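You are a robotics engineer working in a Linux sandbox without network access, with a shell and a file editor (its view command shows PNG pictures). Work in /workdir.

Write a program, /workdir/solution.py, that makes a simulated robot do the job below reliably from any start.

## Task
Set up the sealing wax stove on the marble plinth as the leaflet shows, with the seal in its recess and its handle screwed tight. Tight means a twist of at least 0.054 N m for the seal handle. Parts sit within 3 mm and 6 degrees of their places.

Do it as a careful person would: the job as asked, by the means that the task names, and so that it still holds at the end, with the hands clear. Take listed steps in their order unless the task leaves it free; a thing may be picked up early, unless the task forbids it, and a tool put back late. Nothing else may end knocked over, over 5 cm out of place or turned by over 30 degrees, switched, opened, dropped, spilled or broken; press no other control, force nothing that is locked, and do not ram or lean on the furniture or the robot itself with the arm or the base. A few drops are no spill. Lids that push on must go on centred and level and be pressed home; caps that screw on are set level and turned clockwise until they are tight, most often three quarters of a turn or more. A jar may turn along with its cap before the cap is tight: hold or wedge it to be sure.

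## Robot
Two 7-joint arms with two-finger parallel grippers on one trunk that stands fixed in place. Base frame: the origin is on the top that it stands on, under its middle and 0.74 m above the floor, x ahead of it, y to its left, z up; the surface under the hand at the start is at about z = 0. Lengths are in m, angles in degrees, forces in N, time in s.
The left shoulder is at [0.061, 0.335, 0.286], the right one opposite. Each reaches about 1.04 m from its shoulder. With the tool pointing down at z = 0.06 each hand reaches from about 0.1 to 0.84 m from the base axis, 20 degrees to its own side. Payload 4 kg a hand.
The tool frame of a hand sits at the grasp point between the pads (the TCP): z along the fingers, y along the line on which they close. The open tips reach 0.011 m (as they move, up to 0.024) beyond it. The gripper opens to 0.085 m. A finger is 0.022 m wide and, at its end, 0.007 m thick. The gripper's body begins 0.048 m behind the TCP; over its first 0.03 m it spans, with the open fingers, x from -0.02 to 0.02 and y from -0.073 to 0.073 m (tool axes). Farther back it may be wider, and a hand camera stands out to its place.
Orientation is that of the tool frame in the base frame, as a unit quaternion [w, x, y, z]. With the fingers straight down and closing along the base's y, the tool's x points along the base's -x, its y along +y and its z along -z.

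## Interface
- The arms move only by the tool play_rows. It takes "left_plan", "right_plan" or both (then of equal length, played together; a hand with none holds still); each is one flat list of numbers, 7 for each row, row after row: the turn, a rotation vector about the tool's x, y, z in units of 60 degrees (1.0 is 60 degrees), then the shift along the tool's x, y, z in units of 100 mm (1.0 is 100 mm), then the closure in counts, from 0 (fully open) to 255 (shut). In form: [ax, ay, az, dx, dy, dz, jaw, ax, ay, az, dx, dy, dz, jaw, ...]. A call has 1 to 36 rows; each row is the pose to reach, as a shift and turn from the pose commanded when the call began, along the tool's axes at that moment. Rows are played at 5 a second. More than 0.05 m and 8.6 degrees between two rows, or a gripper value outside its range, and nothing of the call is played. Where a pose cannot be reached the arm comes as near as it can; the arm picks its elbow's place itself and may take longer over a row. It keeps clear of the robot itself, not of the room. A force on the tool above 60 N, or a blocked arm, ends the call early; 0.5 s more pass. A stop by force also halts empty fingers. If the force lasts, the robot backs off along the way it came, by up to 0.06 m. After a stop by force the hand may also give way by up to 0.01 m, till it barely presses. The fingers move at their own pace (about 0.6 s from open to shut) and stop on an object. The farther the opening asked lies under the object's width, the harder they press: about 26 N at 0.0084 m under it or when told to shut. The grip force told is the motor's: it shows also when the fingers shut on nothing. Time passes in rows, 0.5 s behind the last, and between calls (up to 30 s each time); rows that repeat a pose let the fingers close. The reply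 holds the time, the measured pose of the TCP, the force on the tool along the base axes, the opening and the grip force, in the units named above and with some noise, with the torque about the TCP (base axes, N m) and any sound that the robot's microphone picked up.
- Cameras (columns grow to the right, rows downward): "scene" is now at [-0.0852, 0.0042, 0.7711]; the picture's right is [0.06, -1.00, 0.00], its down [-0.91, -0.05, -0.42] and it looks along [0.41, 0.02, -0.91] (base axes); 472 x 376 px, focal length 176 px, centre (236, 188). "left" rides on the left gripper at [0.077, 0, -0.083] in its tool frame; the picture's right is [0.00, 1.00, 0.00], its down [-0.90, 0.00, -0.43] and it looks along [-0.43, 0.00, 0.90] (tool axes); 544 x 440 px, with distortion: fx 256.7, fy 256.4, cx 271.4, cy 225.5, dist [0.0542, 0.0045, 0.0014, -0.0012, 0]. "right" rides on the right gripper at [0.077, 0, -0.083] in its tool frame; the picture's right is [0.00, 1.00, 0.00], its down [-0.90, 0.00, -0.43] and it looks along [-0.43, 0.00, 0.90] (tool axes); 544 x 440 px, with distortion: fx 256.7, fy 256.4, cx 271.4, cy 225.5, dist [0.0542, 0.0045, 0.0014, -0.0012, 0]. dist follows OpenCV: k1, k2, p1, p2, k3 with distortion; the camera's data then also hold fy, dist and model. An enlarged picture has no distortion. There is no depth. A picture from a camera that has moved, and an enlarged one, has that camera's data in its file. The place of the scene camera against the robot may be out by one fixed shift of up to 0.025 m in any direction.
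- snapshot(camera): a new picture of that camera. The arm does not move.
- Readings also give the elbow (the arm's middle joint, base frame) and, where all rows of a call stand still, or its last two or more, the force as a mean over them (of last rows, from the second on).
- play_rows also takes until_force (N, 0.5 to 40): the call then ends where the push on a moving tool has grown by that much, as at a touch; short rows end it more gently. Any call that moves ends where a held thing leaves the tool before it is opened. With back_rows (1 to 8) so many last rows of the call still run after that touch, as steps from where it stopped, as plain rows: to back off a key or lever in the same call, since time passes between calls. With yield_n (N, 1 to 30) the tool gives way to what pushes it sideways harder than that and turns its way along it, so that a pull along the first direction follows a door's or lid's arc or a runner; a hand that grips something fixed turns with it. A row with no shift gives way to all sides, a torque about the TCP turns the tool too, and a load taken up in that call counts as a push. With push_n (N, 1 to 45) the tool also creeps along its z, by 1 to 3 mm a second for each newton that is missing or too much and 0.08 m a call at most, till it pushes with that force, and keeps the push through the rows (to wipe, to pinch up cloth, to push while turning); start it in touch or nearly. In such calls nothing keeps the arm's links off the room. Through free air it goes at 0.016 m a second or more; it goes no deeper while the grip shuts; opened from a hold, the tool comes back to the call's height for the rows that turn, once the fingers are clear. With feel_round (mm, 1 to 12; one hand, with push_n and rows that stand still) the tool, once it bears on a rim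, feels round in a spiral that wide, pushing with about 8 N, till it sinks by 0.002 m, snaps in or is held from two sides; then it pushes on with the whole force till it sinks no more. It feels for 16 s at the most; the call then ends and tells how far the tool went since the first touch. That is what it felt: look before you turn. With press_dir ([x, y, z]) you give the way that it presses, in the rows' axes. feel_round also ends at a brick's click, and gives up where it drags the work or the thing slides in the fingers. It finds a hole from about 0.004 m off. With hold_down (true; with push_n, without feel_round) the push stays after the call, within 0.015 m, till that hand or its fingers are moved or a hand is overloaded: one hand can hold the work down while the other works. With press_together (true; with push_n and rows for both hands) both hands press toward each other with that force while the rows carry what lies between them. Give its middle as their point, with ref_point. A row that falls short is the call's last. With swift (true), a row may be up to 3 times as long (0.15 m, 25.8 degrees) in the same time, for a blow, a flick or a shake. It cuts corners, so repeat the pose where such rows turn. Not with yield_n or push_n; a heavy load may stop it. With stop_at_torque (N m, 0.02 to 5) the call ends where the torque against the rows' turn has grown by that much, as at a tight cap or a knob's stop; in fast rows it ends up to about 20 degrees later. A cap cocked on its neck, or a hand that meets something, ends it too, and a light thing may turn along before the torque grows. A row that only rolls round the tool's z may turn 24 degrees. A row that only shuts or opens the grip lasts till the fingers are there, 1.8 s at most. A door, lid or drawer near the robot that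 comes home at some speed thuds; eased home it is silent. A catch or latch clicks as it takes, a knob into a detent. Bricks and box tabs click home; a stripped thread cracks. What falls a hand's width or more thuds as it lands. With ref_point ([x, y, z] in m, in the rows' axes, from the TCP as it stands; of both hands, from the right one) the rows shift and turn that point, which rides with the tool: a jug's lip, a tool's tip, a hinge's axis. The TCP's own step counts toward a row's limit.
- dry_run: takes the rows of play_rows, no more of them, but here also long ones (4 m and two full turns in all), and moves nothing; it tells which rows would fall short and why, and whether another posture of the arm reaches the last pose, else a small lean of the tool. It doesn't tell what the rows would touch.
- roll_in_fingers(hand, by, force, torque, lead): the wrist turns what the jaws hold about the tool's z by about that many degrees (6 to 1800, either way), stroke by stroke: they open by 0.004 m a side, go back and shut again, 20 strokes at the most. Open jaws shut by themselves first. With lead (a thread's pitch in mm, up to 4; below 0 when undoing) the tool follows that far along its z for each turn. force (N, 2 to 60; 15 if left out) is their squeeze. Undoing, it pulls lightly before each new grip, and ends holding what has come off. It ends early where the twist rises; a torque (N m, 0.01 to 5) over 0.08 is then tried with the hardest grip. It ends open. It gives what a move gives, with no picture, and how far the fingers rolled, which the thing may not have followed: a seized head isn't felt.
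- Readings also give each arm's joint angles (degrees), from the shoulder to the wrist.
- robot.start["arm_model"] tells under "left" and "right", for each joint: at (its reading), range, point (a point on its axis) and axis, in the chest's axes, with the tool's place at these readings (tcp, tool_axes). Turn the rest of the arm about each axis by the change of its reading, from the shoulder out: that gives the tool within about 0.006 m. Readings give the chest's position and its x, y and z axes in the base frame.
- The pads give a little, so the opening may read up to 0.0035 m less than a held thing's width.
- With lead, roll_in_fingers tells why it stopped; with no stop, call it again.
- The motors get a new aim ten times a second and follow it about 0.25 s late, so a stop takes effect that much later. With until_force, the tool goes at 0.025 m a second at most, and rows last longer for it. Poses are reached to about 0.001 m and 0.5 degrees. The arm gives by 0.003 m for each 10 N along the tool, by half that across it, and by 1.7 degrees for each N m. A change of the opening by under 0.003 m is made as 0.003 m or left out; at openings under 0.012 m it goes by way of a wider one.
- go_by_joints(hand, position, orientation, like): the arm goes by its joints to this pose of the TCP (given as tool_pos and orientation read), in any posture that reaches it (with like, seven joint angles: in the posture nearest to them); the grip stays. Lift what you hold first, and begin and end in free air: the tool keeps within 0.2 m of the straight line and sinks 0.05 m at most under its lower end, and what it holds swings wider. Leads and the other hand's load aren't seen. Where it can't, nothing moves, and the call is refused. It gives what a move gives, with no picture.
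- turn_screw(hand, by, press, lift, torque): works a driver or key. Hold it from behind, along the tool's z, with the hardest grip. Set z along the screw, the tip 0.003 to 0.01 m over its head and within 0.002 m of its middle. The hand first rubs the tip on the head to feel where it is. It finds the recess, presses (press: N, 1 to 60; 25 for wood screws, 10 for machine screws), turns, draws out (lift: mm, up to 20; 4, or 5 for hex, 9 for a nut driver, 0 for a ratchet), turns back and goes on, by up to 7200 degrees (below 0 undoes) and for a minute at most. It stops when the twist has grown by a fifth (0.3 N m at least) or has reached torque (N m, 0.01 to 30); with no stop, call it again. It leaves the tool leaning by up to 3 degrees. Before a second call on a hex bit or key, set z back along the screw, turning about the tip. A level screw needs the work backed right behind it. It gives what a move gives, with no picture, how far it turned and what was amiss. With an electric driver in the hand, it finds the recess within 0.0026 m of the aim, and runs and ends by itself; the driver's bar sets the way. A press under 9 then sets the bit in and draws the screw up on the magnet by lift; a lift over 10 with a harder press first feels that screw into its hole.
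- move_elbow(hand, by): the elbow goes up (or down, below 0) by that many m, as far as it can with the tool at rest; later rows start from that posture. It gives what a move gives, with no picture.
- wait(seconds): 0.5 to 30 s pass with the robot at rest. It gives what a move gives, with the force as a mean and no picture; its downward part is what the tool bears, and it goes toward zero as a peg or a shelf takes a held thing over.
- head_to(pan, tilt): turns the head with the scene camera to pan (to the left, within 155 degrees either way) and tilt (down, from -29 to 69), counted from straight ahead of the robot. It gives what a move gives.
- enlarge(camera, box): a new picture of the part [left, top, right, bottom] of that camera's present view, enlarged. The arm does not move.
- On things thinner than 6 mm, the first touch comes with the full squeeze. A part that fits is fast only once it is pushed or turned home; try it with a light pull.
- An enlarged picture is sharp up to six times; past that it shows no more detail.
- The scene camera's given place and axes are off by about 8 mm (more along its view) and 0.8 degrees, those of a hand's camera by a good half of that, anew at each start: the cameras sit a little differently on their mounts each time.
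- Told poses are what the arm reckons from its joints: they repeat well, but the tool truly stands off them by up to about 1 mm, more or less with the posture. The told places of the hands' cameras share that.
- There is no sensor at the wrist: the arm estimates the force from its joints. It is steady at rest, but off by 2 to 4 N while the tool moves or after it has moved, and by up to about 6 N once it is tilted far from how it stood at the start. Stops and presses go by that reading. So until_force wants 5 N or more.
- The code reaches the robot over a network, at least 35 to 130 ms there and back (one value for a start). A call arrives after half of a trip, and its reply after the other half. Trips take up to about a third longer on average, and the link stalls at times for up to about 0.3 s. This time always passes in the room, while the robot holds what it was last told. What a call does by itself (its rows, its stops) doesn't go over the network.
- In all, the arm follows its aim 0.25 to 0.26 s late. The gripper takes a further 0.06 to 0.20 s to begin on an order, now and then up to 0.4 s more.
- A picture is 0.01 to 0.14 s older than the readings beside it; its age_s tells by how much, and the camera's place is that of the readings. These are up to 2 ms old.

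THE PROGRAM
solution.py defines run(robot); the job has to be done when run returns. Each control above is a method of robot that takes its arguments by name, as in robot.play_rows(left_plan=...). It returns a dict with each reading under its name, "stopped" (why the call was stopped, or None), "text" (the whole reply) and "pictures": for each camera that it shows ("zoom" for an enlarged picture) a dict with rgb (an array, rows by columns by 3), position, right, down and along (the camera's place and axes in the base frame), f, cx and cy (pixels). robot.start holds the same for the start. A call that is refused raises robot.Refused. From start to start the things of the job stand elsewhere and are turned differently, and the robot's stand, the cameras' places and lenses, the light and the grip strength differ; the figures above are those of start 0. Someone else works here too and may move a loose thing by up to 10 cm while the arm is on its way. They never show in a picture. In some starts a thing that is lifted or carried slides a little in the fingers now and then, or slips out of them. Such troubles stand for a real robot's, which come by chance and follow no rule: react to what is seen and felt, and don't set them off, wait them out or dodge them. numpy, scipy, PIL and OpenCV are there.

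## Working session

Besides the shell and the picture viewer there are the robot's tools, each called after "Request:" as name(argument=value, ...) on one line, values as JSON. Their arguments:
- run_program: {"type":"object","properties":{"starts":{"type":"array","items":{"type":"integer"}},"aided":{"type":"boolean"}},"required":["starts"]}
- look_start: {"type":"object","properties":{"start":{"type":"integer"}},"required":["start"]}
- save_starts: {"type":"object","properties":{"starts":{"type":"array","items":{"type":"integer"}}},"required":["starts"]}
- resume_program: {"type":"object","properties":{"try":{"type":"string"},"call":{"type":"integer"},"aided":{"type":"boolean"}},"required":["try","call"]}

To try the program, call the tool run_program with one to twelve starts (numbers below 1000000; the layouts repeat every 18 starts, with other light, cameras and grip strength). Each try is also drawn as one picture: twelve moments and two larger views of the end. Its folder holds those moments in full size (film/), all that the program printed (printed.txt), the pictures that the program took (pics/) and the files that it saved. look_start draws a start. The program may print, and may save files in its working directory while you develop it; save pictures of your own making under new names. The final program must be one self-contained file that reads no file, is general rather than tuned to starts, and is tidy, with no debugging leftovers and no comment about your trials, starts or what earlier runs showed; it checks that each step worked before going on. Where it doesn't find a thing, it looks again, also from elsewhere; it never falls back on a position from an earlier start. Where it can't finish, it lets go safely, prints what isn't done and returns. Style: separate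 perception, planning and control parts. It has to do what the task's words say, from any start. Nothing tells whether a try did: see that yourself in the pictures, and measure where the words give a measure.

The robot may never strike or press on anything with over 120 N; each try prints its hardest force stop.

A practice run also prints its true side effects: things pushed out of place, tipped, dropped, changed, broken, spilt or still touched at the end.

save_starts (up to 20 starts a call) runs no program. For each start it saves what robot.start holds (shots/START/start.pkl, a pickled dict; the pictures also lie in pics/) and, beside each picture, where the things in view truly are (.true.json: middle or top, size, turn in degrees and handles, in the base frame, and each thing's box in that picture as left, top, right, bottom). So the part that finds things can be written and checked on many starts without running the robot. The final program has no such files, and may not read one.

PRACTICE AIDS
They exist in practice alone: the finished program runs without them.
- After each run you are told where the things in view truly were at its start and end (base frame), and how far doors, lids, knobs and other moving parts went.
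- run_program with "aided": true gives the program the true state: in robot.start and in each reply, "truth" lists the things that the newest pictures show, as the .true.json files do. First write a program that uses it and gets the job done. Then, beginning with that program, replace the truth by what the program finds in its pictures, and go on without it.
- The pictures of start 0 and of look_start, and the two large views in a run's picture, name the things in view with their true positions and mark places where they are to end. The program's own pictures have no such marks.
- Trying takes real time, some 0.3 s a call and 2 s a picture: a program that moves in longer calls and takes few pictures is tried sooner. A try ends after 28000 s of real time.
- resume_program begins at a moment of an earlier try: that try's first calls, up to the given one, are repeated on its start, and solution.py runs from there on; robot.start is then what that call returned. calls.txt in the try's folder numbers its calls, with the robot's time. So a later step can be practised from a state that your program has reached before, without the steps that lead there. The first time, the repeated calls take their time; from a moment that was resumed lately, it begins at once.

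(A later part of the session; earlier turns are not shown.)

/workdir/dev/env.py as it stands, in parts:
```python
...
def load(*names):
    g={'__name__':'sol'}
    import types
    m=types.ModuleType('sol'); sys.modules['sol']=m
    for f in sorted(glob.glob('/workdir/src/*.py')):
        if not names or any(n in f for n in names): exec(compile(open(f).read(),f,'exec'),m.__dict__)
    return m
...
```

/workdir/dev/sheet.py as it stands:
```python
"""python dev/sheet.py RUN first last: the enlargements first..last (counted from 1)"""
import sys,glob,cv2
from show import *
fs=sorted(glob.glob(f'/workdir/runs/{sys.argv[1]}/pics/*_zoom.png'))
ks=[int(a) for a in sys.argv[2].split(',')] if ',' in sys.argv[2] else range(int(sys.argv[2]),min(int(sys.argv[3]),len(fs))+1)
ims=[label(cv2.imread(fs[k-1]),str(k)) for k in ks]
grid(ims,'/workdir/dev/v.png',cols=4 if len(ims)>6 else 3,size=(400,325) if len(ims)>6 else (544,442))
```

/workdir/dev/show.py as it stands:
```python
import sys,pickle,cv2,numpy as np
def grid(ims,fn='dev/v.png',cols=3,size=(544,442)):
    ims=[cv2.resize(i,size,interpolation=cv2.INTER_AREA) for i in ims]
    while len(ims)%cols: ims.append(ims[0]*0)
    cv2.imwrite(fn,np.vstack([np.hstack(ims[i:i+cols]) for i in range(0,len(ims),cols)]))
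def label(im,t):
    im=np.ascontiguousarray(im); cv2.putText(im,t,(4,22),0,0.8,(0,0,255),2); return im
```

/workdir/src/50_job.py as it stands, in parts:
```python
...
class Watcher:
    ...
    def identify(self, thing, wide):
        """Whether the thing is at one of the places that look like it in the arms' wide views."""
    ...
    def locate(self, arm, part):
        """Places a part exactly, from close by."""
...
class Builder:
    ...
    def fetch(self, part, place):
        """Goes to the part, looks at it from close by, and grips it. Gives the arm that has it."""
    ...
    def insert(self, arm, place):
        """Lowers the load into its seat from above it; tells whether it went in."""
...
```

Request:
run_program(starts=[24,31,33,23], aided=true)

```text
start 24: the program ran to its end; ended at 347 s after 147 calls; force stops 0; side effects: none; picture: runs/015_start24/film.png
truly, at the start (base frame, m): marble plinth middle [0.375, -0.087, 0.026], turned 1.0 degrees; tea light middle [0.426, 0.01, 0.019], turned 31.0 degrees; brass pillar middle [0.33, 0.175, 0.046], turned -90.0 degrees; stove plate middle [0.36, 0.095, 0.027], turned -90.0 degrees; melting spoon middle [0.319, -0.385, 0.019], turned 99.0 degrees; square seal head middle [0.188, -0.07, 0.019], turned 111.0 degrees; seal handle middle [0.159, -0.144, 0.013], turned -135.0 degrees; wax stove leaflet middle [0.609, -0.052, 0.133], turned -91.0 degrees; blue project board middle [0.34, -0.065, 0.012], turned -90.0 degrees; towel middle [0.315, 0.558, 0.008], its own corners [[0.434, 0.708, 0.003], [0.252, 0.722, 0.001], [0.238, 0.407, 0.001], [0.367, 0.402, 0.001]], 44% lying open
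truly, at the end (base frame, m): marble plinth middle [0.375, -0.087, 0.026], turned 1.0 degrees; tea light middle [0.426, 0.01, 0.019], turned 31.0 degrees; stove plate middle [0.36, 0.095, 0.027], turned -90.0 degrees; melting spoon middle [0.319, -0.385, 0.019], turned 99.0 degrees; square seal head middle [0.427, -0.086, 0.043], turned -89.0 degrees; seal handle middle [0.427, -0.086, 0.085], turned 152.0 degrees; towel middle [0.315, 0.558, 0.008], its own corners [[0.434, 0.708, 0.003], [0.252, 0.722, 0.001], [0.238, 0.407, 0.001], [0.367, 0.402, 0.001]], 44% lying open
seal head: it is no longer in the fingers
seal head: it is no longer in the fingers
seal head: it is no longer in the fingers
Not done: the tea light isn't in its place; the pillar isn't in its place; the pillar isn't in its place; the pillar isn't in its place; the pillar isn't in its place; the plate isn't in its place; the spoon isn't in its place.

start 31: the program ran to its end; ended at 327 s after 139 calls; force stops 0; side effects: none; picture: runs/015_start31/film.png
truly, at the start (base frame, m): marble plinth middle [0.383, -0.13, 0.026], turned -170.0 degrees; tea light middle [0.424, 0.012, 0.019], turned 34.0 degrees; brass pillar middle [0.33, 0.285, 0.046], turned -90.0 degrees; brass pillar middle [0.33, 0.225, 0.046], turned -90.0 degrees; stove plate middle [0.36, 0.145, 0.027], turned -90.0 degrees; melting spoon middle [0.398, -0.325, 0.024], turned -76.0 degrees; square seal head middle [0.174, -0.054, 0.012], turned 26.0 degrees; seal handle middle [0.163, -0.145, 0.013], turned -161.0 degrees; wax stove leaflet middle [0.609, 0.049, 0.133], turned -92.0 degrees; blue project board middle [0.34, -0.015, 0.012], turned -90.0 degrees
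truly, at the end (base frame, m): marble plinth middle [0.383, -0.13, 0.026], turned -170.0 degrees; tea light middle [0.424, 0.012, 0.019], turned 34.0 degrees; brass pillar middle [0.33, 0.285, 0.046], turned -90.0 degrees; brass pillar middle [0.33, 0.225, 0.046], turned -90.0 degrees; stove plate middle [0.36, 0.145, 0.027], turned -90.0 degrees; melting spoon middle [0.398, -0.325, 0.024], turned -76.0 degrees; square seal head middle [0.332, -0.139, 0.043], turned -78.0 degrees; seal handle middle [0.332, -0.139, 0.085], turned -7.0 degrees; towel middle [0.315, 0.608, 0.008], its own corners [[0.434, 0.758, 0.003], [0.252, 0.772, 0.001], [0.238, 0.457, 0.001], [0.367, 0.452, 0.001]], 44% lying open
seal head: the left hand fell short of its aim (stopped in row 15 (left hand): the arm was blocked (upper arm on something outside); the commanded pose is now the measured one)
Not done: the tea light isn't in its place; the pillar isn't in its place; the pillar isn't in its place; the pillar isn't in its place; the pillar isn't in its place; the plate isn't in its place; the spoon isn't in its place.

start 33: the program ran to its end; ended at 120 s after 117 calls; force stops 0; side effects: none; picture: runs/015_start33/film.png
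truly, at the start (base frame, m): marble plinth middle [0.275, -0.066, 0.026], turned 162.0 degrees; tea light middle [0.429, -0.022, 0.019], turned -85.0 degrees; brass pillar middle [0.26, 0.235, 0.046], turned -90.0 degrees; brass pillar middle [0.26, 0.175, 0.046], turned -90.0 degrees; brass pillar middle [0.33, 0.235, 0.046], turned -90.0 degrees; brass pillar middle [0.33, 0.175, 0.046], turned -90.0 degrees; stove plate middle [0.36, 0.095, 0.027], turned -90.0 degrees; melting spoon middle [0.47, -0.371, 0.015], turned 149.0 degrees; square seal head middle [0.162, -0.298, 0.011], turned -176.0 degrees; seal handle middle [0.155, -0.349, 0.013], turned 131.0 degrees; blue project board middle [0.34, -0.065, 0.012], turned -90.0 degrees; wax stove leaflet middle [0.605, -0.06, 0.133], turned -92.0 degrees
truly, at the end (base frame, m): marble plinth middle [0.275, -0.066, 0.026], turned 162.0 degrees; tea light middle [0.429, -0.022, 0.019], turned -85.0 degrees; brass pillar middle [0.26, 0.235, 0.046], turned -90.0 degrees; brass pillar middle [0.26, 0.175, 0.046], turned -90.0 degrees; brass pillar middle [0.33, 0.235, 0.046], turned -90.0 degrees; brass pillar middle [0.33, 0.175, 0.046], turned -90.0 degrees; stove plate middle [0.36, 0.095, 0.027], turned -90.0 degrees; melting spoon middle [0.47, -0.371, 0.015], turned 149.0 degrees; square seal head middle [0.403, -0.206, 0.025], turned -92.0 degrees; seal handle middle [0.155, -0.349, 0.013], turned 131.0 degrees; blue project board middle [0.34, -0.065, 0.012], turned -90.0 degrees; wax stove leaflet middle [0.605, -0.06, 0.133], turned -92.0 degrees
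seal head: it is no longer in the fingers
seal head: the left arm finds no way to its side
seal head: the left arm finds no way to its side
seal head: the left arm finds no way to its side
seal head: the left arm finds no way to its side
seal head: the left arm finds no way to its side
seal head: the left arm finds no way to its side
seal head: the left arm finds no way to its side
seal head: the left arm finds no way to its side
seal head: the left arm finds no way to its side
seal head: the left arm finds no way to its side
seal head: the left arm finds no way to its side
seal head: the left arm finds no way to its side
Stopped: the seal head won't go into its seat
Not done: the tea light isn't in its place; the pillar isn't in its place; the pillar isn't in its place; the pillar isn't in its place; the pillar isn't in its place; the plate isn't in its place; the spoon isn't in its place; the seal head isn't in its place; the seal handle isn't in its place; the seal's handle isn't tight.

start 23: the program ran to its end; ended at 264 s after 120 calls; force stops 0; side effects: none; picture: runs/015_start23/film.png
truly, at the start (base frame, m): marble plinth middle [0.341, -0.147, 0.026], turned -179.0 degrees; tea light middle [0.31, -0.038, 0.019], turned -23.0 degrees; brass pillar middle [0.26, 0.235, 0.046], turned -90.0 degrees; brass pillar middle [0.26, 0.175, 0.046], turned -90.0 degrees; brass pillar middle [0.33, 0.235, 0.046], turned -90.0 degrees; brass pillar middle [0.33, 0.175, 0.046], turned -90.0 degrees; stove plate middle [0.36, 0.095, 0.027], turned -90.0 degrees; melting spoon middle [0.417, -0.323, 0.024], turned -43.0 degrees; square seal head middle [0.171, -0.287, 0.014], turned 138.0 degrees; seal handle middle [0.131, -0.166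, 0.013], turned -116.0 degrees; wax stove leaflet middle [0.6, -0.046, 0.133], turned -88.0 degrees; blue project board middle [0.34, -0.065, 0.012], turned -90.0 degrees
truly, at the end (base frame, m): marble plinth middle [0.34, -0.146, 0.026], turned -179.0 degrees; tea light middle [0.31, -0.038, 0.019], turned -23.0 degrees; brass pillar middle [0.26, 0.235, 0.046], turned -90.0 degrees; brass pillar middle [0.26, 0.175, 0.046], turned -90.0 degrees; brass pillar middle [0.33, 0.235, 0.046], turned -90.0 degrees; brass pillar middle [0.33, 0.175, 0.046], turned -90.0 degrees; stove plate middle [0.36, 0.095, 0.027], turned -90.0 degrees; melting spoon middle [0.417, -0.323, 0.024], turned -43.0 degrees; square seal head middle [0.287, -0.147, 0.043], turned 92.0 degrees; seal handle middle [0.287, -0.147, 0.085], turned -85.0 degrees; towel middle [0.315, 0.558, 0.008], its own corners [[0.434, 0.708, 0.003], [0.252, 0.722, 0.001], [0.238, 0.407, 0.001], [0.367, 0.402, 0.001]], 44% lying open
Not done: the tea light isn't in its place; the pillar isn't in its place; the pillar isn't in its place; the pillar isn't in its place; the pillar isn't in its place; the plate isn't in its place; the spoon isn't in its place.
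```

```bash
cd /workdir; cat > dev/tr.sh <<'E'
# dev/tr.sh RUN [from_time [to_time]]: compact trace
awk -v a=${2:-0} -v b=${3:-9999} '$1>=a && $1<=b' /workdir/runs/$1/trace.txt | grep -v "calibrate\|  *fetch([a-z ]*)$\|locate([a-z, ]*)$\|insert([a-z]*)$\|identify([a-z ]*)$" | sed -E 's/\.0([],])/\1/g; s/-0([],])/0\1/g; s/ +/ /g; s/ q\[.*//; s/ loose d/ L/; s/seal //g' | cut -c1-${W:-190}
E
bash dev/tr.sh 015_start24 13
```

```text
 29.3 c20 p12 travel(left) ok [300,580,220] lean0 d0.42 f11 b57 r16
 32.0 c22 p12 travel(right) ok [178,-50,107] lean14 d0.39 f26 b47 r-62
 33.0 c24 p13 accept(head) ok s[0.63,0.69] d[0.7,0.6,-0.4] r[1.9,-0.1,-1.7] err[-0.5,-0.1,0.8] tilt 34/35
 39.4 c25 p13 creep() ok left[-0.3,-0.1,0.6]
 40.8 c27 p14 sight_load(right) s[0.59,0.6] d[-0.1,0.1,0.2] r[-0.2,0.1,-0.3] L[-0.8,-0.7,-1.3] r[-0.3,1.8,-1.4] gap24.0 err[-0.6,0.1,0.9] tilt 34/34
 42.1 c28 p14 STOP play_rows stopped in row 2 (right hand): the held thing left the tool; the commanded pose is now the measured one
 42.1 c28 p14 search(head)
 44.3 c30 p14 travel(right) ok [355,-70,327] lean7 d0.55 f16 b85 r-38
 45.9 c33 p16 accept(head) ok s[0.59] [159.5,8.6,13.4] err[-2.5,-0.4,-0.6] tilt 0/0
 50.5 c35 p16 travel(right) ok [159,9,103] lean0 d0.38 f25 b35 r-11
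 51.5 c37 p17 accept(head) ok s[0.58,0.63] d[2.1,-0.5,-0.1] r[0,0,0] err[-0.4,-0.9,-0.6] tilt 0/0
 57.2 c38 p17 creep() ok left[-0.2,0.2,-0.2]
 58.6 c40 p18 sight_load(right) s[0.63,0.64] d[-0.1,-0.1,-0.2] r[0.5,-0.3,-0.1] L[-0.2,-0.1,0.2] r[3.1,-1,-0.5] gap24.0 err[-0.5,-1,-0.8] tilt 1/0
 61.4 c43 p18 STOP play_rows stopped in row 6 (right hand): the held thing left the tool; the commanded pose is now the measured one
 61.4 c43 p18 travel(right) TROUBLE it is no longer in the fingers
 61.4 c43 p18 search(head)
 64.2 c45 p18 travel(right) ok [392,-39,303] lean12 d0.51 f13 b66 r-51
 66.5 c49 p21 accept(head) ok s[0.55] [292.5,-11.1,24.4] err[-1.5,-0.1,-0.6] tilt 0/0
 72.6 c51 p21 travel(right) ok [293,-11,114] lean0 d0.42 f27 b41 r-113
 73.6 c53 p22 accept(head) ok s[0.56,0.57] d[1,0.8,-0.2] r[0.1,0,0] err[-0.5,0.7,-0.8] tilt 0/0
 80.8 c54 p22 creep() ok left[-0.1,0.6,-0.3]
 82.2 c56 p23 sight_load(right) s[0.49,0.52] d[0.1,0.2,-0.2] r[0.3,0.2,-0.1] L[-0.5,1.1,-1.8] r[0.1,-0.5,-0.5] gap24.0 err[-0.4,0.9,-1] tilt 0/0
 83.4 c57 p23 STOP play_rows stopped in row 2 (right hand): the held thing left the tool; the commanded pose is now the measured one
 83.4 c57 p23 search(head)
 85.8 c59 p23 travel(right) ok [331,-10,303] lean12 d0.50 f12 b67 r-62
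 87.3 c62 p25 accept(head) ok s[0.49] [301.9,-3.1,24.5] err[-0.1,-1.1,-0.5] tilt 0/0
 93.0 c64 p25 travel(right) ok [302,-3,114] lean0 d0.43 f28 b42 r13
 94.0 c66 p26 accept(head) ok s[0.5,0.74] d[0.3,-0.3,-0.1] r[0,0,0.2] err[0.1,-1.4,-0.7] tilt 0/0
 100.6 c67 p26 creep() ok left[-0.1,-0.1,0.5]
 102.0 c69 p27 sight_load(right) s[0.69,0.69] d[-0.1,0.2,0.1] r[-0.5,0.3,0.1] L[-0.1,0.3,0.3] r[-0.9,0.5,0.1] gap24.0 err[0,-1.2,-0.6] tilt 1/0
 104.5 c72 p27 travel(right) ok [426,-87,97] lean1 d0.45 f33 b42 r58
 105.5 c74 p28 sight_load(right) s[0.65,0.61] d[0,0,0] r[0,0,0] L[0.1,0.8,1.9] r[3.6,-0.3,0] gap24.0 err[0.3,-0.4,0.1] tilt 0/1
 105.5 c74 p28 accept(plinth) ok s[0.82] d[1.3,0.3,0.1] r[0,0,0] err[0.2,-0.3,-0.5] tilt 0/0
 107.7 c75 p28 creep() ok left[-0.8,0.3,-0.9]
 108.6 c77 p29 sight_load(right) s[0.64,0.63] d[0,0.1,-0.1] r[0,0,0] L[-0.1,0.5,1.4] r[4.1,1,-0.1] gap24.0 err[-0.2,-1.1,-1] tilt 0/1
 108.6 c77 p29 accept(plinth) ok s[0.81] d[-0.2,-0.2,-0.3] r[-0.1,0,0] err[0,-0.5,-0.8] tilt 0/0
 111.9 c78 p29 creep() ok left[0.3,0,3.2]
 115.2 c82 p30 accept(plinth) ok s[0.77] d[0.1,0.5,0.4] r[0,0,0.1] err[0.1,0,-0.5] tilt 0/0
 115.2 c82 p30 is_seated(head) ok s[0.59] d[0.4,-0.4,0] r[2.4,0,0.4] err[0.1,-0.3,-0.4] tilt 0/0
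 115.2 c82 p30 install(handle)
 120.0 c84 p30 travel(right) ok [300,-580,220] lean0 d0.42 f11 b57 r16
 126.2 c86 p30 travel(left) ok [191,-175,100] lean20 d0.63 f53 b80 r-25
 127.1 c88 p31 accept(handle) ok s[0.61,0.48] d[1.6,0.7,-0.2] r[0.2,-0.7,0.1] err[0.1,0.3,-0.3] tilt 84/84
 132.2 c89 p31 creep() ok left[0.4,0,-0.5]
 133.6 c91 p32 sight_load(left) s[0.51,0.53] d[0.1,0.4,-0.1] r[0.2,0.2,0.1] L[-0.7,1.2,-0.9] r[0.7,0.8,0.1] gap28.5 err[0.3,0.7,-0.4] tilt 84/84
 134.7 c92 p32 set_down(left)
 143.6 c95 p32 travel(left) ok [243,-187,107] lean64 d0.35 f50 b61 r-4
 144.5 c97 p33 sight_load(left) s[0.48,0.51] d[0,-0.1,0.1] r[0.1,0,0] L[-0.1,-0.8,-1.1] r[0.9,-0.1,0] gap28.5 err[0.2,-0.6,0] tilt 0/1
 146.9 c98 p33 creep() ok left[-0.5,0,-0.3]
 149.6 c99 p33 creep() ok left[-0.2,-0.1,8]
 152.7 c103 p34 accept(handle) ok s[0.56] d[0.5,0.7,0] r[0.8,0.7,-72.7] err[-0.5,0,-0.4] tilt 1/0
 157.0 c105 p34 travel(left) ok [240,-205,152] lean0 d0.60 f43 b65 r12
 158.7 c107 p35 accept(handle) ok s[0.54,0.55] d[0.4,0.2,0] r[-0.8,-0.2,0] err[-0.2,0.1,-0.4] tilt 0/0
 163.7 c108 p35 creep() ok left[0.1,0.5,0.7]
 164.8 c110 p36 sight_load(left) s[0.52,0.53] d[0.1,0.4,0] r[-0.2,0.1,0] L[0.1,0.8,-0.4] r[-0.6,0.2,0] gap28.5 err[-0.1,0.5,-0.4] tilt 1/0
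 178.0 c115 p36 elbow {'hand': 'left', 'by': 0.1518845594775921}
 178.0 c115 p36 travel(left) ok [427,-86,159] lean1 d0.59 f41 b65 r25
 178.9 c117 p37 sight_load(left) s[0.18,0.51] d[-0.7,-0.1,1.6] r[-1.8,3.4,-0.1] L[-0.7,-0.1,1.6] r[-1.8,3.4,-0.1] gap28.5 err[0.6,0.4,-0.1] tilt 4/4
 178.9 c117 p37 accept(plinth) ok s[0.7] d[0.3,-0.4,-0.5] r[0,0,0] err[0.4,-0.3,-0.9] tilt 0/0
 181.2 c118 p37 creep() ok left[-0.5,0.7,-0.8]
 182.2 c120 p38 sight_load(left) s[0.45,0.5] d[0,-0.1,-0.1] r[0.1,0,0] L[-0.1,-0.1,-0.5] r[0.8,0,0] gap28.5 err[0,-0.1,0] tilt 0/1
 182.2 c120 p38 accept(plinth) ok s[0.59] d[-0.3,0.3,0.3] r[0,0,-0.1] err[0.1,-0.1,-0.6] tilt 0/0
 184.8 c121 p38 creep() ok left[0.4,-0.9,3.9]
 184.8 c121 p38 screw_in(left)
 257.1 c122 p38 rolled 890.0 strokes 6
 260.4 c126 p39 accept(plinth) ok s[0.67] d[0.1,0,0] r[0,0,0] err[0.2,-0.1,-0.7] tilt 0/0
 260.4 c126 p39 is_seated(handle) ok s[0.61] d[0,1.1,0.6] r[-1.1,-0.2,0] err[0,-0.5,-2.6] tilt 0/0
 263.6 c129 p39 elbow {'hand': 'left', 'by': 0.10494307305252948}
 263.6 c129 p39 travel(left) ok [427,-86,188] lean0 d0.60 f39 b69 r10
 264.6 c131 p40 accept(plinth) ok s[0.71] d[0.6,0.1,-0.2] r[0,0,0.1] err[0.8,0,-0.8] tilt 0/0
 268.5 c132 p40 creep() ok left[-0.5,0,-0.2]
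 269.9 c134 p41 sight_load(left) s[0.48,0.53] d[-1.2,1.5,0.4] r[-1.1,-0.6,0] L[-0.7,0.4,2.1] r[-0.8,-0.3,0] gap28.8 err[-0.6,1.2,-2.4] tilt 1/0
 269.9 c134 p41 screw_in(left)
 331.9 c135 p41 STOP roll_in_fingers the twist at the wrist rose to the torque asked for
 331.9 c135 p41 rolled 553.0 strokes 6
 334.9 c139 p42 accept(plinth) ok s[0.76] d[-0.5,0.5,-0.1] r[0.1,0,0.1] err[0.3,0.5,-0.9] tilt 0/0
 334.9 c139 p42 is_seated(handle) ok s[0.54] d[0,-0.9,-0.4] r[0.8,0,0] err[0.1,0.3,-0.8] tilt 0/0
 338.3 c142 p42 elbow {'hand': 'left', 'by': 0.054872195048477956}
 338.3 c142 p42 travel(left) ok [427,-21,181] lean25 d0.46 f27 b41 r-98
 339.7 c144 p43 accept(plinth) ok s[0.82] d[-0.2,-0.1,0.1] r[0.1,0,0] err[0.1,0.4,-0.8] tilt 0/0
 339.7 c144 p43 handle_height(handle) 0.6 s[0.55] err[0,0.1,-0.8] tilt 0/0
 339.7 c144 p43 withdraw()
 346.9 c147 p43 elbow {'hand': 'left', 'by': 0.12276919936909558}
 346.9 c147 p43 travel(left) ok [300,580,220] lean0 d0.42 f11 b57 r16
 346.9 c147 p43 END cpu 42
```

```bash
cd /workdir/dev && python sheet.py 015_start24 13,14,17,18,23,27 && python - <<'E'
import pickle
st,log=pickle.load(open('/workdir/runs/015_start24/log.pkl','rb'))
for k in (25,27,38,40,41,42,54,56,67,69,70):
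    n,kw,r=log[k]
    if isinstance(r,str) or n=='dry_run': continue
    h=[t for t in r.get('truth',[]) if 'head' in t['name']]
    print(k+1,n,r['time_s'],r['right_tool_pos'],r['right_finger_gap'],r['right_grip_force'],r['right_ft_force'],h and (h[0]['centre'],h[0]['tilt']),[(a,r[a]) for a in r if 'sound' in a or 'heard' in a], len(kw.get('right_plan',[]))//7)
print(log[27][2]['text'][-600:])
E
```

```text
26 play_rows 40.8 [0.185, -0.0663, 0.0401] 0.024 34.6 [-1.4, 2.7, 0.3] ([0.188, -0.07, 0.019], 34) [] 2
28 play_rows 42.1 [0.1857, -0.0663, 0.0847] 0.0 27.7 [-2.5, 2.6, 1.4] ([0.163, 0.008, 0.016], 14) [] 2
39 play_rows 58.6 [0.1613, 0.0079, 0.0321] 0.024 34.6 [-0.9, -0.1, 1.1] ([0.162, 0.009, 0.014], 0) [] 2
41 play_rows 59.7 [0.1615, 0.0082, 0.0775] 0.024 34.8 [-1.3, 1.8, 0.3] ([0.162, 0.009, 0.059], 0) [] 2
43 play_rows 61.4 [0.3548, -0.0389, 0.0911] 0.0 27.8 [-1.3, -1.6, -0.3] ([0.294, -0.011, 0.025], 0) [] 8
55 play_rows 82.2 [0.2934, -0.0097, 0.0432] 0.024 34.8 [-1.3, 0.8, 2.0] ([0.294, -0.011, 0.025], 0) [] 2
57 play_rows 83.4 [0.2934, -0.0094, 0.0887] 0.0 25.5 [-1.1, -0.1, 0.8] ([0.302, -0.002, 0.025], 0) [] 2
68 play_rows 102.0 [0.3019, -0.0035, 0.0437] 0.024 34.8 [-1.1, 0.2, 1.5] ([0.302, -0.002, 0.025], 0) [] 2
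70 play_rows 103.1 [0.3027, -0.0039, 0.0892] 0.024 35.2 [-0.5, -0.3, -0.2] ([0.303, -0.003, 0.07], 0) [] 2
ht_tool_pos: [0.1857, -0.0663, 0.0847]
right_orientation: [0.109, 0.978, 0.177, 0.02]
right_ft_force: [-2.5, 2.6, 1.4]
right_torque: [-0.3, -0.35, -0.14]
right_finger_gap: 0.0
right_grip_force: 27.7
right_joint angles: [58.7, 28.4, -18.3, 123.5, 23.7, 42.5, -74.7]
right_elbow: [0.1681, -0.163, 0.657]
right joints allow a turn about the tool's z of: [170.0, -310.0]
chest position: [-0.0, 0.0, 0.2856]
chest axes: [[1.0, 0.0, 0.0], [0.0, 1.0, 0.0], [0.0, 0.0, 1.0]]
head pan, tilt: [-11.1, 63.3]
stopped in row 2 (right hand): the held thing left the tool; the commanded pose is now the measured one
```

View /workdir/dev/v.png

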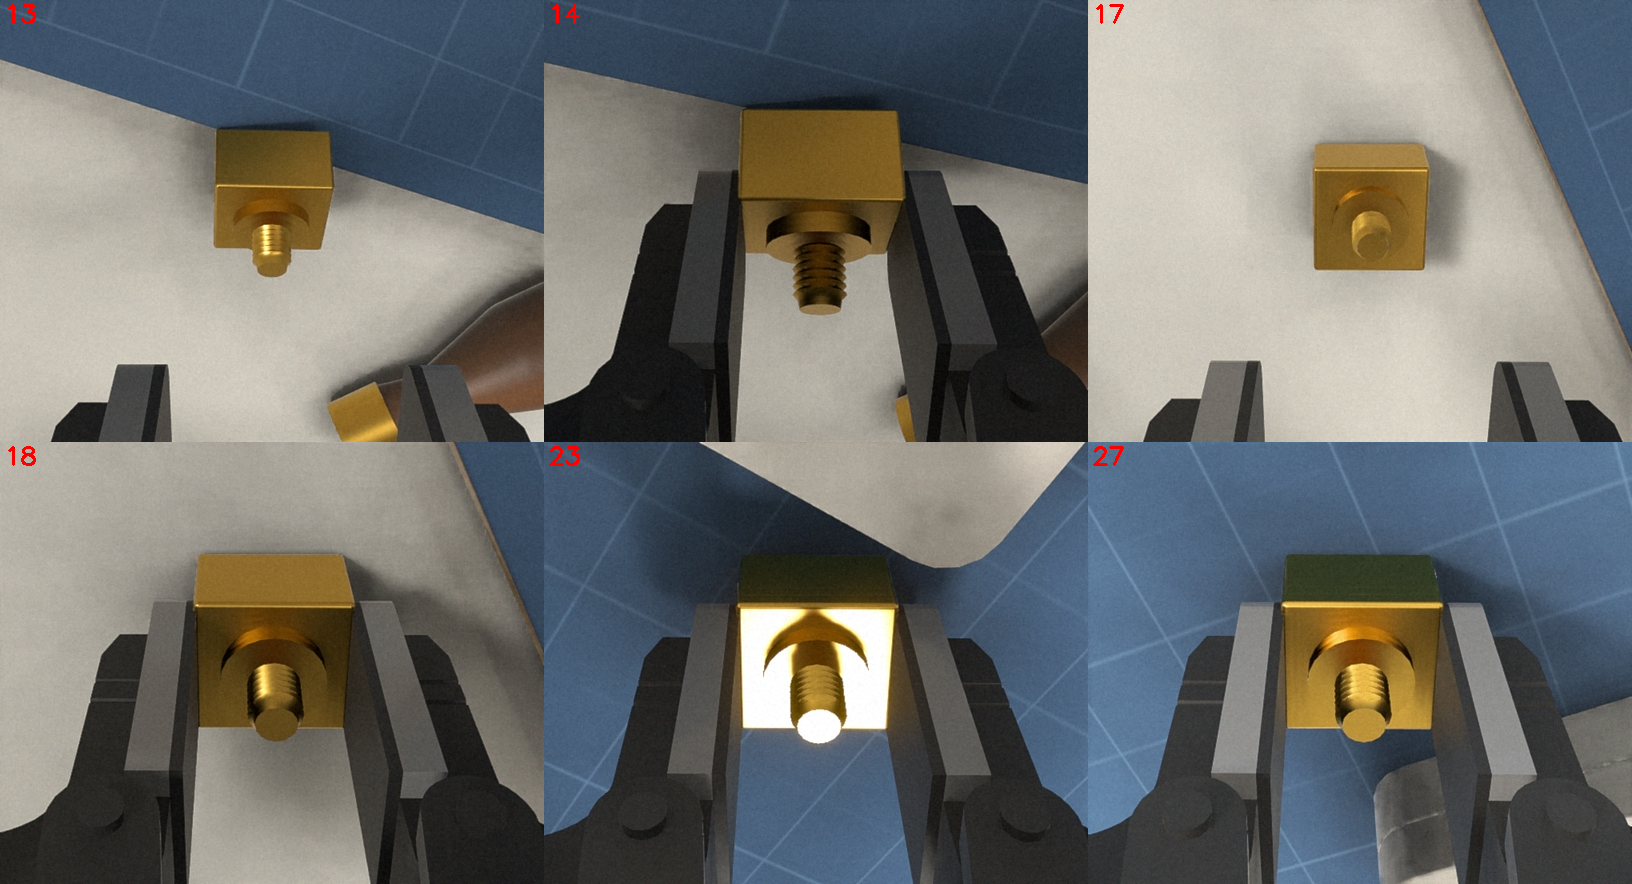

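```bash
cd /workdir && bash dev/tr.sh 015_start33 14 | head -50
```

```text
 35.0 c25 p17 travel(right) ok [300,-580,220] lean0 d0.42 f11 b57 r16
 39.4 c27 p17 travel(left) ok [183,-292,103] lean10 d0.66 f57 b73 r-74
 41.1 c29 p18 accept(head) ok s[0.72] d[-6,-4.8,-0.2] r[0,0,2.7] err[-2.3,1,-1.1] tilt 125/126
 46.4 c30 p18 creep() ok left[-0.5,0.4,-0.1]
 47.6 c32 p19 sight_load(left) s[0.62,0.85] d[-0.4,0.2,-1.2] r[0.6,-4.1,0.6] L[-0.4,0.2,-1.2] r[0.6,-4.1,0.6] gap24.1 err[-2.7,0.3,-2.3] tilt 129/126
 48.8 c33 p19 set_down(left)
 52.2 c35 p19 STOP play_rows stopped in row 13 (left hand): the held thing left the tool; the commanded pose is now the measured one
 52.2 c35 p19 SOUND heard thud
 52.2 c35 p19 travel(left) TROUBLE it is no longer in the fingers
 52.2 c35 p19 search(head)
 58.4 c37 p19 travel(left) ok [300,580,220] lean0 d0.42 f11 b57 r16
 62.0 c39 p19 travel(right) ok [441,-204,303] lean12 d0.47 f6 b61 r-25
 63.7 c44 p23 accept(head) ok s[0.44] [384.9,-233.8,23] err[2.9,0.2,0] tilt 90/90
 70.4 c46 p23 travel(right) ok [300,-580,220] lean0 d0.42 f11 b57 r16
 76.1 c48 p23 travel(left) ok [416,-185,94] lean40 d0.58 f54 b58 r-64
 77.5 c50 p24 accept(head) ok s[0.43,0.68] d[-4.1,-1.1,0.3] r[0,0.2,0.7] err[-1.2,-0.9,0.4] tilt 90/90
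 83.2 c51 p24 creep() ok left[0,0.1,0.6]
 84.4 c53 p25 sight_load(left) s[0.52,0.55] d[-1.1,-1.6,-0.1] r[-0.1,0.4,-0.1] L[-3.6,-5.4,-1.3] r[6.4,-3.4,-0.2] gap24.1 err[-2.3,-2.6,0.2] tilt 90/90
 85.5 c54 p25 set_down(left)
 93.3 c57 p25 elbow {'hand': 'left', 'by': 0.07383074463574613}
 93.3 c57 p25 travel(left) ok [404,-186,74] lean50 d0.45 f50 b39 r-31
 94.3 c59 p26 sight_load(left) s[0.55,0.59] d[0,0.1,0] r[0,0,0] L[0,-1.7,-6.2] r[-7.9,0.4,0] gap24.1 err[-0.2,0.7,-4.2] tilt 0/1
 96.5 c60 p26 creep() ok left[0.3,-0.1,0.3]
 99.3 c61 p26 creep() ok left[0.3,-0.5,3.8]
 102.8 c65 p27 accept(head) ok s[0.56] d[0.5,1.3,3.9] r[0.2,-0.1,-0.1] err[0.5,2.5,-0.8] tilt 0/0
 102.8 c66 p27 DRY left hand would fall short: row 29, 30, 31 (row 29: joint 5, 7 at its end (1 is at the shoulder); short by 0.009 m and 3.0 degrees; another posture of the arm reaches the 
 102.8 c67 p27 DRY left hand would fall short: row 31, 32, 33 (row 31: joint 5, 7 at its end (1 is at the shoulder); short by 0.01 m and 5.0 degrees; another posture of the arm reaches the l
 102.8 c68 p27 DRY left hand would fall short: row 31, 32, 33 (row 31: joint 5, 7 at its end (1 is at the shoulder); short by 0.03 m and 5.0 degrees; another posture of the arm reaches the l
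 102.8 c69 p27 DRY left hand would fall short: row 31, 32, 33 (row 31: joint 5, 7 at its end (1 is at the shoulder); short by 0.009 m and 3.0 degrees; another posture of the arm reaches the 
 102.8 c69 p27 travel(left) NO [300,580,220] lean0 d0.42 f11 b57 r16
 102.8 c69 p27 fetch(head) TROUBLE the left arm finds no way to its side
 102.8 c70 p27 DRY left hand would fall short: row 29, 30, 31 (row 29: joint 5, 7 at its end (1 is at the shoulder); short by 0.009 m and 3.0 degrees; another posture of the arm reaches the 
 102.8 c71 p27 DRY left hand would fall short: row 31, 32, 33 (row 31: joint 5, 7 at its end (1 is at the shoulder); short by 0.01 m and 5.0 degrees; another posture of the arm reaches the l
 102.8 c72 p27 DRY left hand would fall short: row 31, 32, 33 (row 31: joint 5, 7 at its end (1 is at the shoulder); short by 0.03 m and 5.0 degrees; another posture of the arm reaches the l
 102.8 c73 p27 DRY left hand would fall short: row 31, 32, 33 (row 31: joint 5, 7 at its end (1 is at the shoulder); short by 0.009 m and 3.0 degrees; another posture of the arm reaches the 
 102.8 c73 p27 travel(left) NO [300,580,220] lean0 d0.42 f11 b57 r16
 102.8 c73 p27 fetch(head) TROUBLE the left arm finds no way to its side
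 102.8 c74 p27 DRY left hand would fall short: row 29, 30, 31 (row 29: joint 5, 7 at its end (1 is at the shoulder); short by 0.009 m and 3.0 degrees; another posture of the arm reaches the 
 102.8 c75 p27 DRY left hand would fall short: row 31, 32, 33 (row 31: joint 5, 7 at its end (1 is at the shoulder); short by 0.01 m and 5.0 degrees; another posture of the arm reaches the l
 102.8 c76 p27 DRY left hand would fall short: row 31, 32, 33 (row 31: joint 5, 7 at its end (1 is at the shoulder); short by 0.03 m and 5.0 degrees; another posture of the arm reaches the l
 102.8 c77 p27 DRY left hand would fall short: row 31, 32, 33 (row 31: joint 5, 7 at its end (1 is at the shoulder); short by 0.009 m and 3.0 degrees; another posture of the arm reaches the 
 102.8 c77 p27 travel(left) NO [300,580,220] lean0 d0.42 f11 b57 r16
 102.8 c77 p27 fetch(head) TROUBLE the left arm finds no way to its side
 102.8 c78 p27 DRY left hand would fall short: row 29, 30, 31 (row 29: joint 5, 7 at its end (1 is at the shoulder); short by 0.009 m and 3.0 degrees; another posture of the arm reaches the 
 102.8 c79 p27 DRY left hand would fall short: row 31, 32, 33 (row 31: joint 5, 7 at its end (1 is at the shoulder); short by 0.01 m and 5.0 degrees; another posture of the arm reaches the l
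 102.8 c80 p27 DRY left hand would fall short: row 31, 32, 33 (row 31: joint 5, 7 at its end (1 is at the shoulder); short by 0.03 m and 5.0 degrees; another posture of the arm reaches the l
 102.8 c81 p27 DRY left hand would fall short: row 31, 32, 33 (row 31: joint 5, 7 at its end (1 is at the shoulder); short by 0.009 m and 3.0 degrees; another posture of the arm reaches the 
 102.8 c81 p27 travel(left) NO [300,580,220] lean0 d0.42 f11 b57 r16
 102.8 c81 p27 fetch(head) TROUBLE the left arm finds no way to its side
 102.8 c82 p27 DRY left hand would fall short: row 29, 30, 31 (row 29: joint 5, 7 at its end (1 is at the shoulder); short by 0.009 m and 3.0 degrees; another posture of the arm reaches the 
```

```bash
cd /workdir && W=230 bash dev/tr.sh 015_start31 14 | grep -v "accept(plinth) ok\|creep() ok" | head -48; echo; bash dev/tr.sh 015_start23 11 | grep  "NO\|TROUBLE\|DRY\|STOP\|rolled\|search\|height\|is_seated"
```

```text
 30.0 c20 p12 travel(left) ok [300,580,220] lean0 d0.42 f11 b57 r16
 30.0 c20 p12 travel(right) NO [167,-60,107] lean10 d0.29 f16 b24 r109
 35.4 c22 p12 travel(right) ok [300,-580,220] lean0 d0.42 f11 b57 r16
 42.8 c24 p12 travel(left) ok [167,-60,107] lean10 d0.43 f30 b43 r59
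 43.8 c26 p13 accept(head) ok s[0.62,0.65] d[-3.2,4.3,-0.6] r[1.5,1.4,-1] err[-0.1,0,-0.2] tilt 90/90
 52.1 c29 p14 sight_load(left) s[0.63,0.65] d[0.4,1,0] r[-0.2,0.6,-0.1] L[0.7,1.3,-0.5] r[-0.7,1.3,-0.3] gap23.9 err[0.3,0.1,-0.2] tilt 89/90
 53.1 c30 p14 set_down(left)
 65.4 c33 p14 STOP play_rows stopped in row 15 (left hand): the arm was blocked (upper arm on something outside); the commanded pose is now the measured one
 65.4 c33 p14 travel(left) TROUBLE the left hand fell short of its aim (stopped in row 15 (left hand): the arm was blocked (upper arm on something outside); the commanded pose is now the measured one)
 65.4 c33 p14 set_down(left)
 77.3 c37 p14 elbow {'hand': 'left', 'by': 0.060900263865813764}
 77.3 c37 p14 travel(left) ok [245,-19,72] lean67 d0.27 f62 b71 r44
 78.3 c39 p15 sight_load(left) s[0.61,0.62] d[-0.1,0,0] r[0.1,0,0] L[-0.1,-0.3,-0.6] r[0.3,0.2,-0.3] gap23.9 err[-0.5,0.4,0.3] tilt 30/31
 86.0 c45 p16 accept(head) ok s[0.61] d[6.6,2.6,-6.4] r[-16.3,25.3,-0.9] err[-1.2,-0.4,-0.6] tilt 0/0
 86.0 c46 p16 DRY left hand would fall short: row 22, 23, 24, 25, 26 (row 22: joint 6, 7 at its end (1 is at the shoulder); short by 0.002 m and 12.0 degrees; another posture of the arm reaches the last pose)
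 86.0 c47 p16 DRY left hand would fall short: row 22, 23, 24, 25, 26 (row 22: joint 7 at its end (1 is at the shoulder); short by 0.007 m and 50.0 degrees; another posture of the arm reaches the last pose)
 86.0 c48 p16 DRY left hand would fall short: row 23, 24, 25, 26 (row 23: joint 6, 7 at its end (1 is at the shoulder); short by 0.008 m and 35.0 degrees; another posture of the arm reaches the last pose)
 94.7 c51 p16 elbow {'hand': 'left', 'by': 0.03616921371981219}
 94.7 c51 p16 travel(left) ok [248,-35,114] lean0 d0.44 f29 b42 r43
 96.4 c53 p17 accept(head) ok s[0.62,0.67] d[1.7,-0.1,-0.3] r[0,0,0] err[0.5,-0.4,-0.9] tilt 0/0
 103.8 c56 p18 sight_load(left) s[0.67,0.69] d[0.4,0.5,-0.2] r[0.2,-0.3,0.3] L[0.4,0.8,-0.6] r[0.3,-0.6,0.3] gap23.9 err[0.9,0.1,-1.1] tilt 0/0
 106.5 c59 p18 travel(left) ok [333,-142,97] lean0 d0.56 f44 b54 r20
 107.5 c61 p19 sight_load(left) s[0.66,0.66] d[0,-0.1,-0.1] r[0,0,0] L[-0.2,0.6,-0.5] r[-3.1,-0.7,0] gap23.9 err[0.8,0.4,-0.7] tilt 0/0
 110.6 c64 p20 sight_load(left) s[0.67,0.68] d[0,0,-0.1] r[0,0,0] L[-0.1,0.3,-0.5] r[-0.2,-0.1,0.1] gap23.9 err[0.6,0.4,-0.9] tilt 0/0
 116.9 c69 p21 is_seated(head) ok s[0.58] d[0.2,0.7,-0.6] r[-3.2,-2.2,-0.3] err[0.8,-0.1,-1.1] tilt 0/0
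 116.9 c69 p21 install(handle)
 116.9 c70 p21 DRY left hand would fall short: row 6, 7, 8, 9, 10, 11, 12, 13, 14, 15, 16, 17, 18, 19, 20, 21 (row 6: joint 7 at its end (1 is at the shoulder); short by 0.007 m and 14.0 degrees; another posture of the arm reaches
 116.9 c71 p21 DRY left hand would fall short: row 6, 7, 8, 9, 10, 11, 12, 13, 14, 15, 16, 17, 18, 19, 20, 21 (row 6: the arm would meet the robot's body; short by 0.006 m and 11.0 degrees; another posture of the arm reaches the l
 123.2 c74 p21 elbow {'hand': 'left', 'by': 0.050204463555427625}
 123.2 c74 p21 travel(left) ok [181,-88,94] lean33 d0.30 f29 b22 r0
 124.3 c76 p22 accept(handle) ok s[0.76] d[-4.1,2.6,-1.2] r[-3.8,1.9,2.3] err[-0.4,-1.1,0] tilt 85/84
 127.3 c79 p22 elbow {'hand': 'left', 'by': 0.11485399612477742}
 127.3 c79 p22 travel(left) ok [202,-72,75] lean50 d0.32 f44 b49 r-6
 128.2 c81 p23 accept(handle) ok s[0.69] d[0.4,-0.2,0] r[0.4,-0.2,0.4] err[0,-1.2,-0.1] tilt 85/84
 133.9 c84 p24 sight_load(left) s[0.72,0.73] d[-0.6,0.5,-0.1] r[-0.1,0,0.3] L[-0.6,0.5,-0.7] r[-1.2,0.6,0.3] gap28.8 err[0.5,-0.7,-0.2] tilt 85/85
 135.0 c85 p24 set_down(left)
 141.5 c87 p24 travel(left) ok [258,4,113] lean45 d0.53 f48 b80 r-26
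 142.5 c89 p25 sight_load(left) s[0.68,0.68] d[0,0.1,0] r[0,0,0] L[-0.4,0.1,0.1] r[0,-1.5,0] gap28.8 err[0.3,0.4,-0.8] tilt 0/1
 150.2 c95 p26 accept(handle) ok s[0.58] d[1.9,-0.1,0.2] r[0,-0.1,0] err[1.9,0,-1] tilt 0/0
 152.3 c97 p26 travel(left) ok [243,3,152] lean0 d0.42 f21 b46 r-49
 153.3 c99 p27 accept(handle) ok s[0.59,0.57] d[-1.4,-0.4,0.4] r[0,-0.2,0] err[0.5,-0.4,-0.6] tilt 0/0
 159.3 c102 p28 sight_load(left) s[0.52,0.55] d[0.1,0.4,0.1] r[-0.6,-0.1,0] L[-0.2,0.6,-0.2] r[-1,-0.4,0] gap28.4 err[0.6,0,-0.5] tilt 1/1
 171.5 c107 p28 elbow {'hand': 'left', 'by': 0.1664803487955469}
 171.5 c107 p28 travel(left) ok [334,-139,158] lean1 d0.58 f40 b64 r-41
 172.5 c109 p29 sight_load(left) s[0.5,0.54] d[-0.1,0,0] r[-0.1,0,0] L[-0.5,0.4,-0.4] r[-0.7,-0.6,0] gap28.4 err[0.3,1,-0.7] tilt 0/1
 175.6 c112 p30 sight_load(left) s[0.51,0.54] d[0,0.1,0] r[-0.1,0,0] L[-0.6,0.5,-0.9] r[-0.8,-0.5,0] gap28.4 err[1.3,0.8,-0.7] tilt 1/0
 178.3 c113 p30 screw_in(left)
 244.2 c114 p30 rolled 1030.0 strokes 6

 54.8 c37 p16 creep() NO left[0,-0.2,7.8]
 63.7 c38 p16 STOP play_rows stopped in row 3 (left hand): it sank and bears again, or is held from two sides; the commanded pose is now the measured one
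 66.8 c42 p17 is_seated(head) ok s[0.62] d[-0.8,0.3,0] r[1,-0.4,-0.4] err[0.9,-1.1,-0.6] tilt 0/0
 191.7 c95 p29 rolled 970.0 strokes 6
 194.9 c99 p30 is_seated(handle) ok s[0.55] d[0.1,-0.8,0.2] r[0.6,0.1,0] err[-0.8,-1.4,-1.5] tilt 0/0
 243.6 c108 p32 STOP roll_in_fingers the twist at the wrist rose to the torque asked for
 243.6 c108 p32 rolled 452.0 strokes 4
 246.6 c112 p33 is_seated(handle) ok s[0.57] d[0.1,-0.1,-0.2] r[0.2,0.6,0] err[0.9,-0.8,-0.4] tilt 0/0
 259.2 c118 p34 handle_height(handle) 1.2 s[0.56] err[-0.5,-1.8,0.1] tilt 0/0
```

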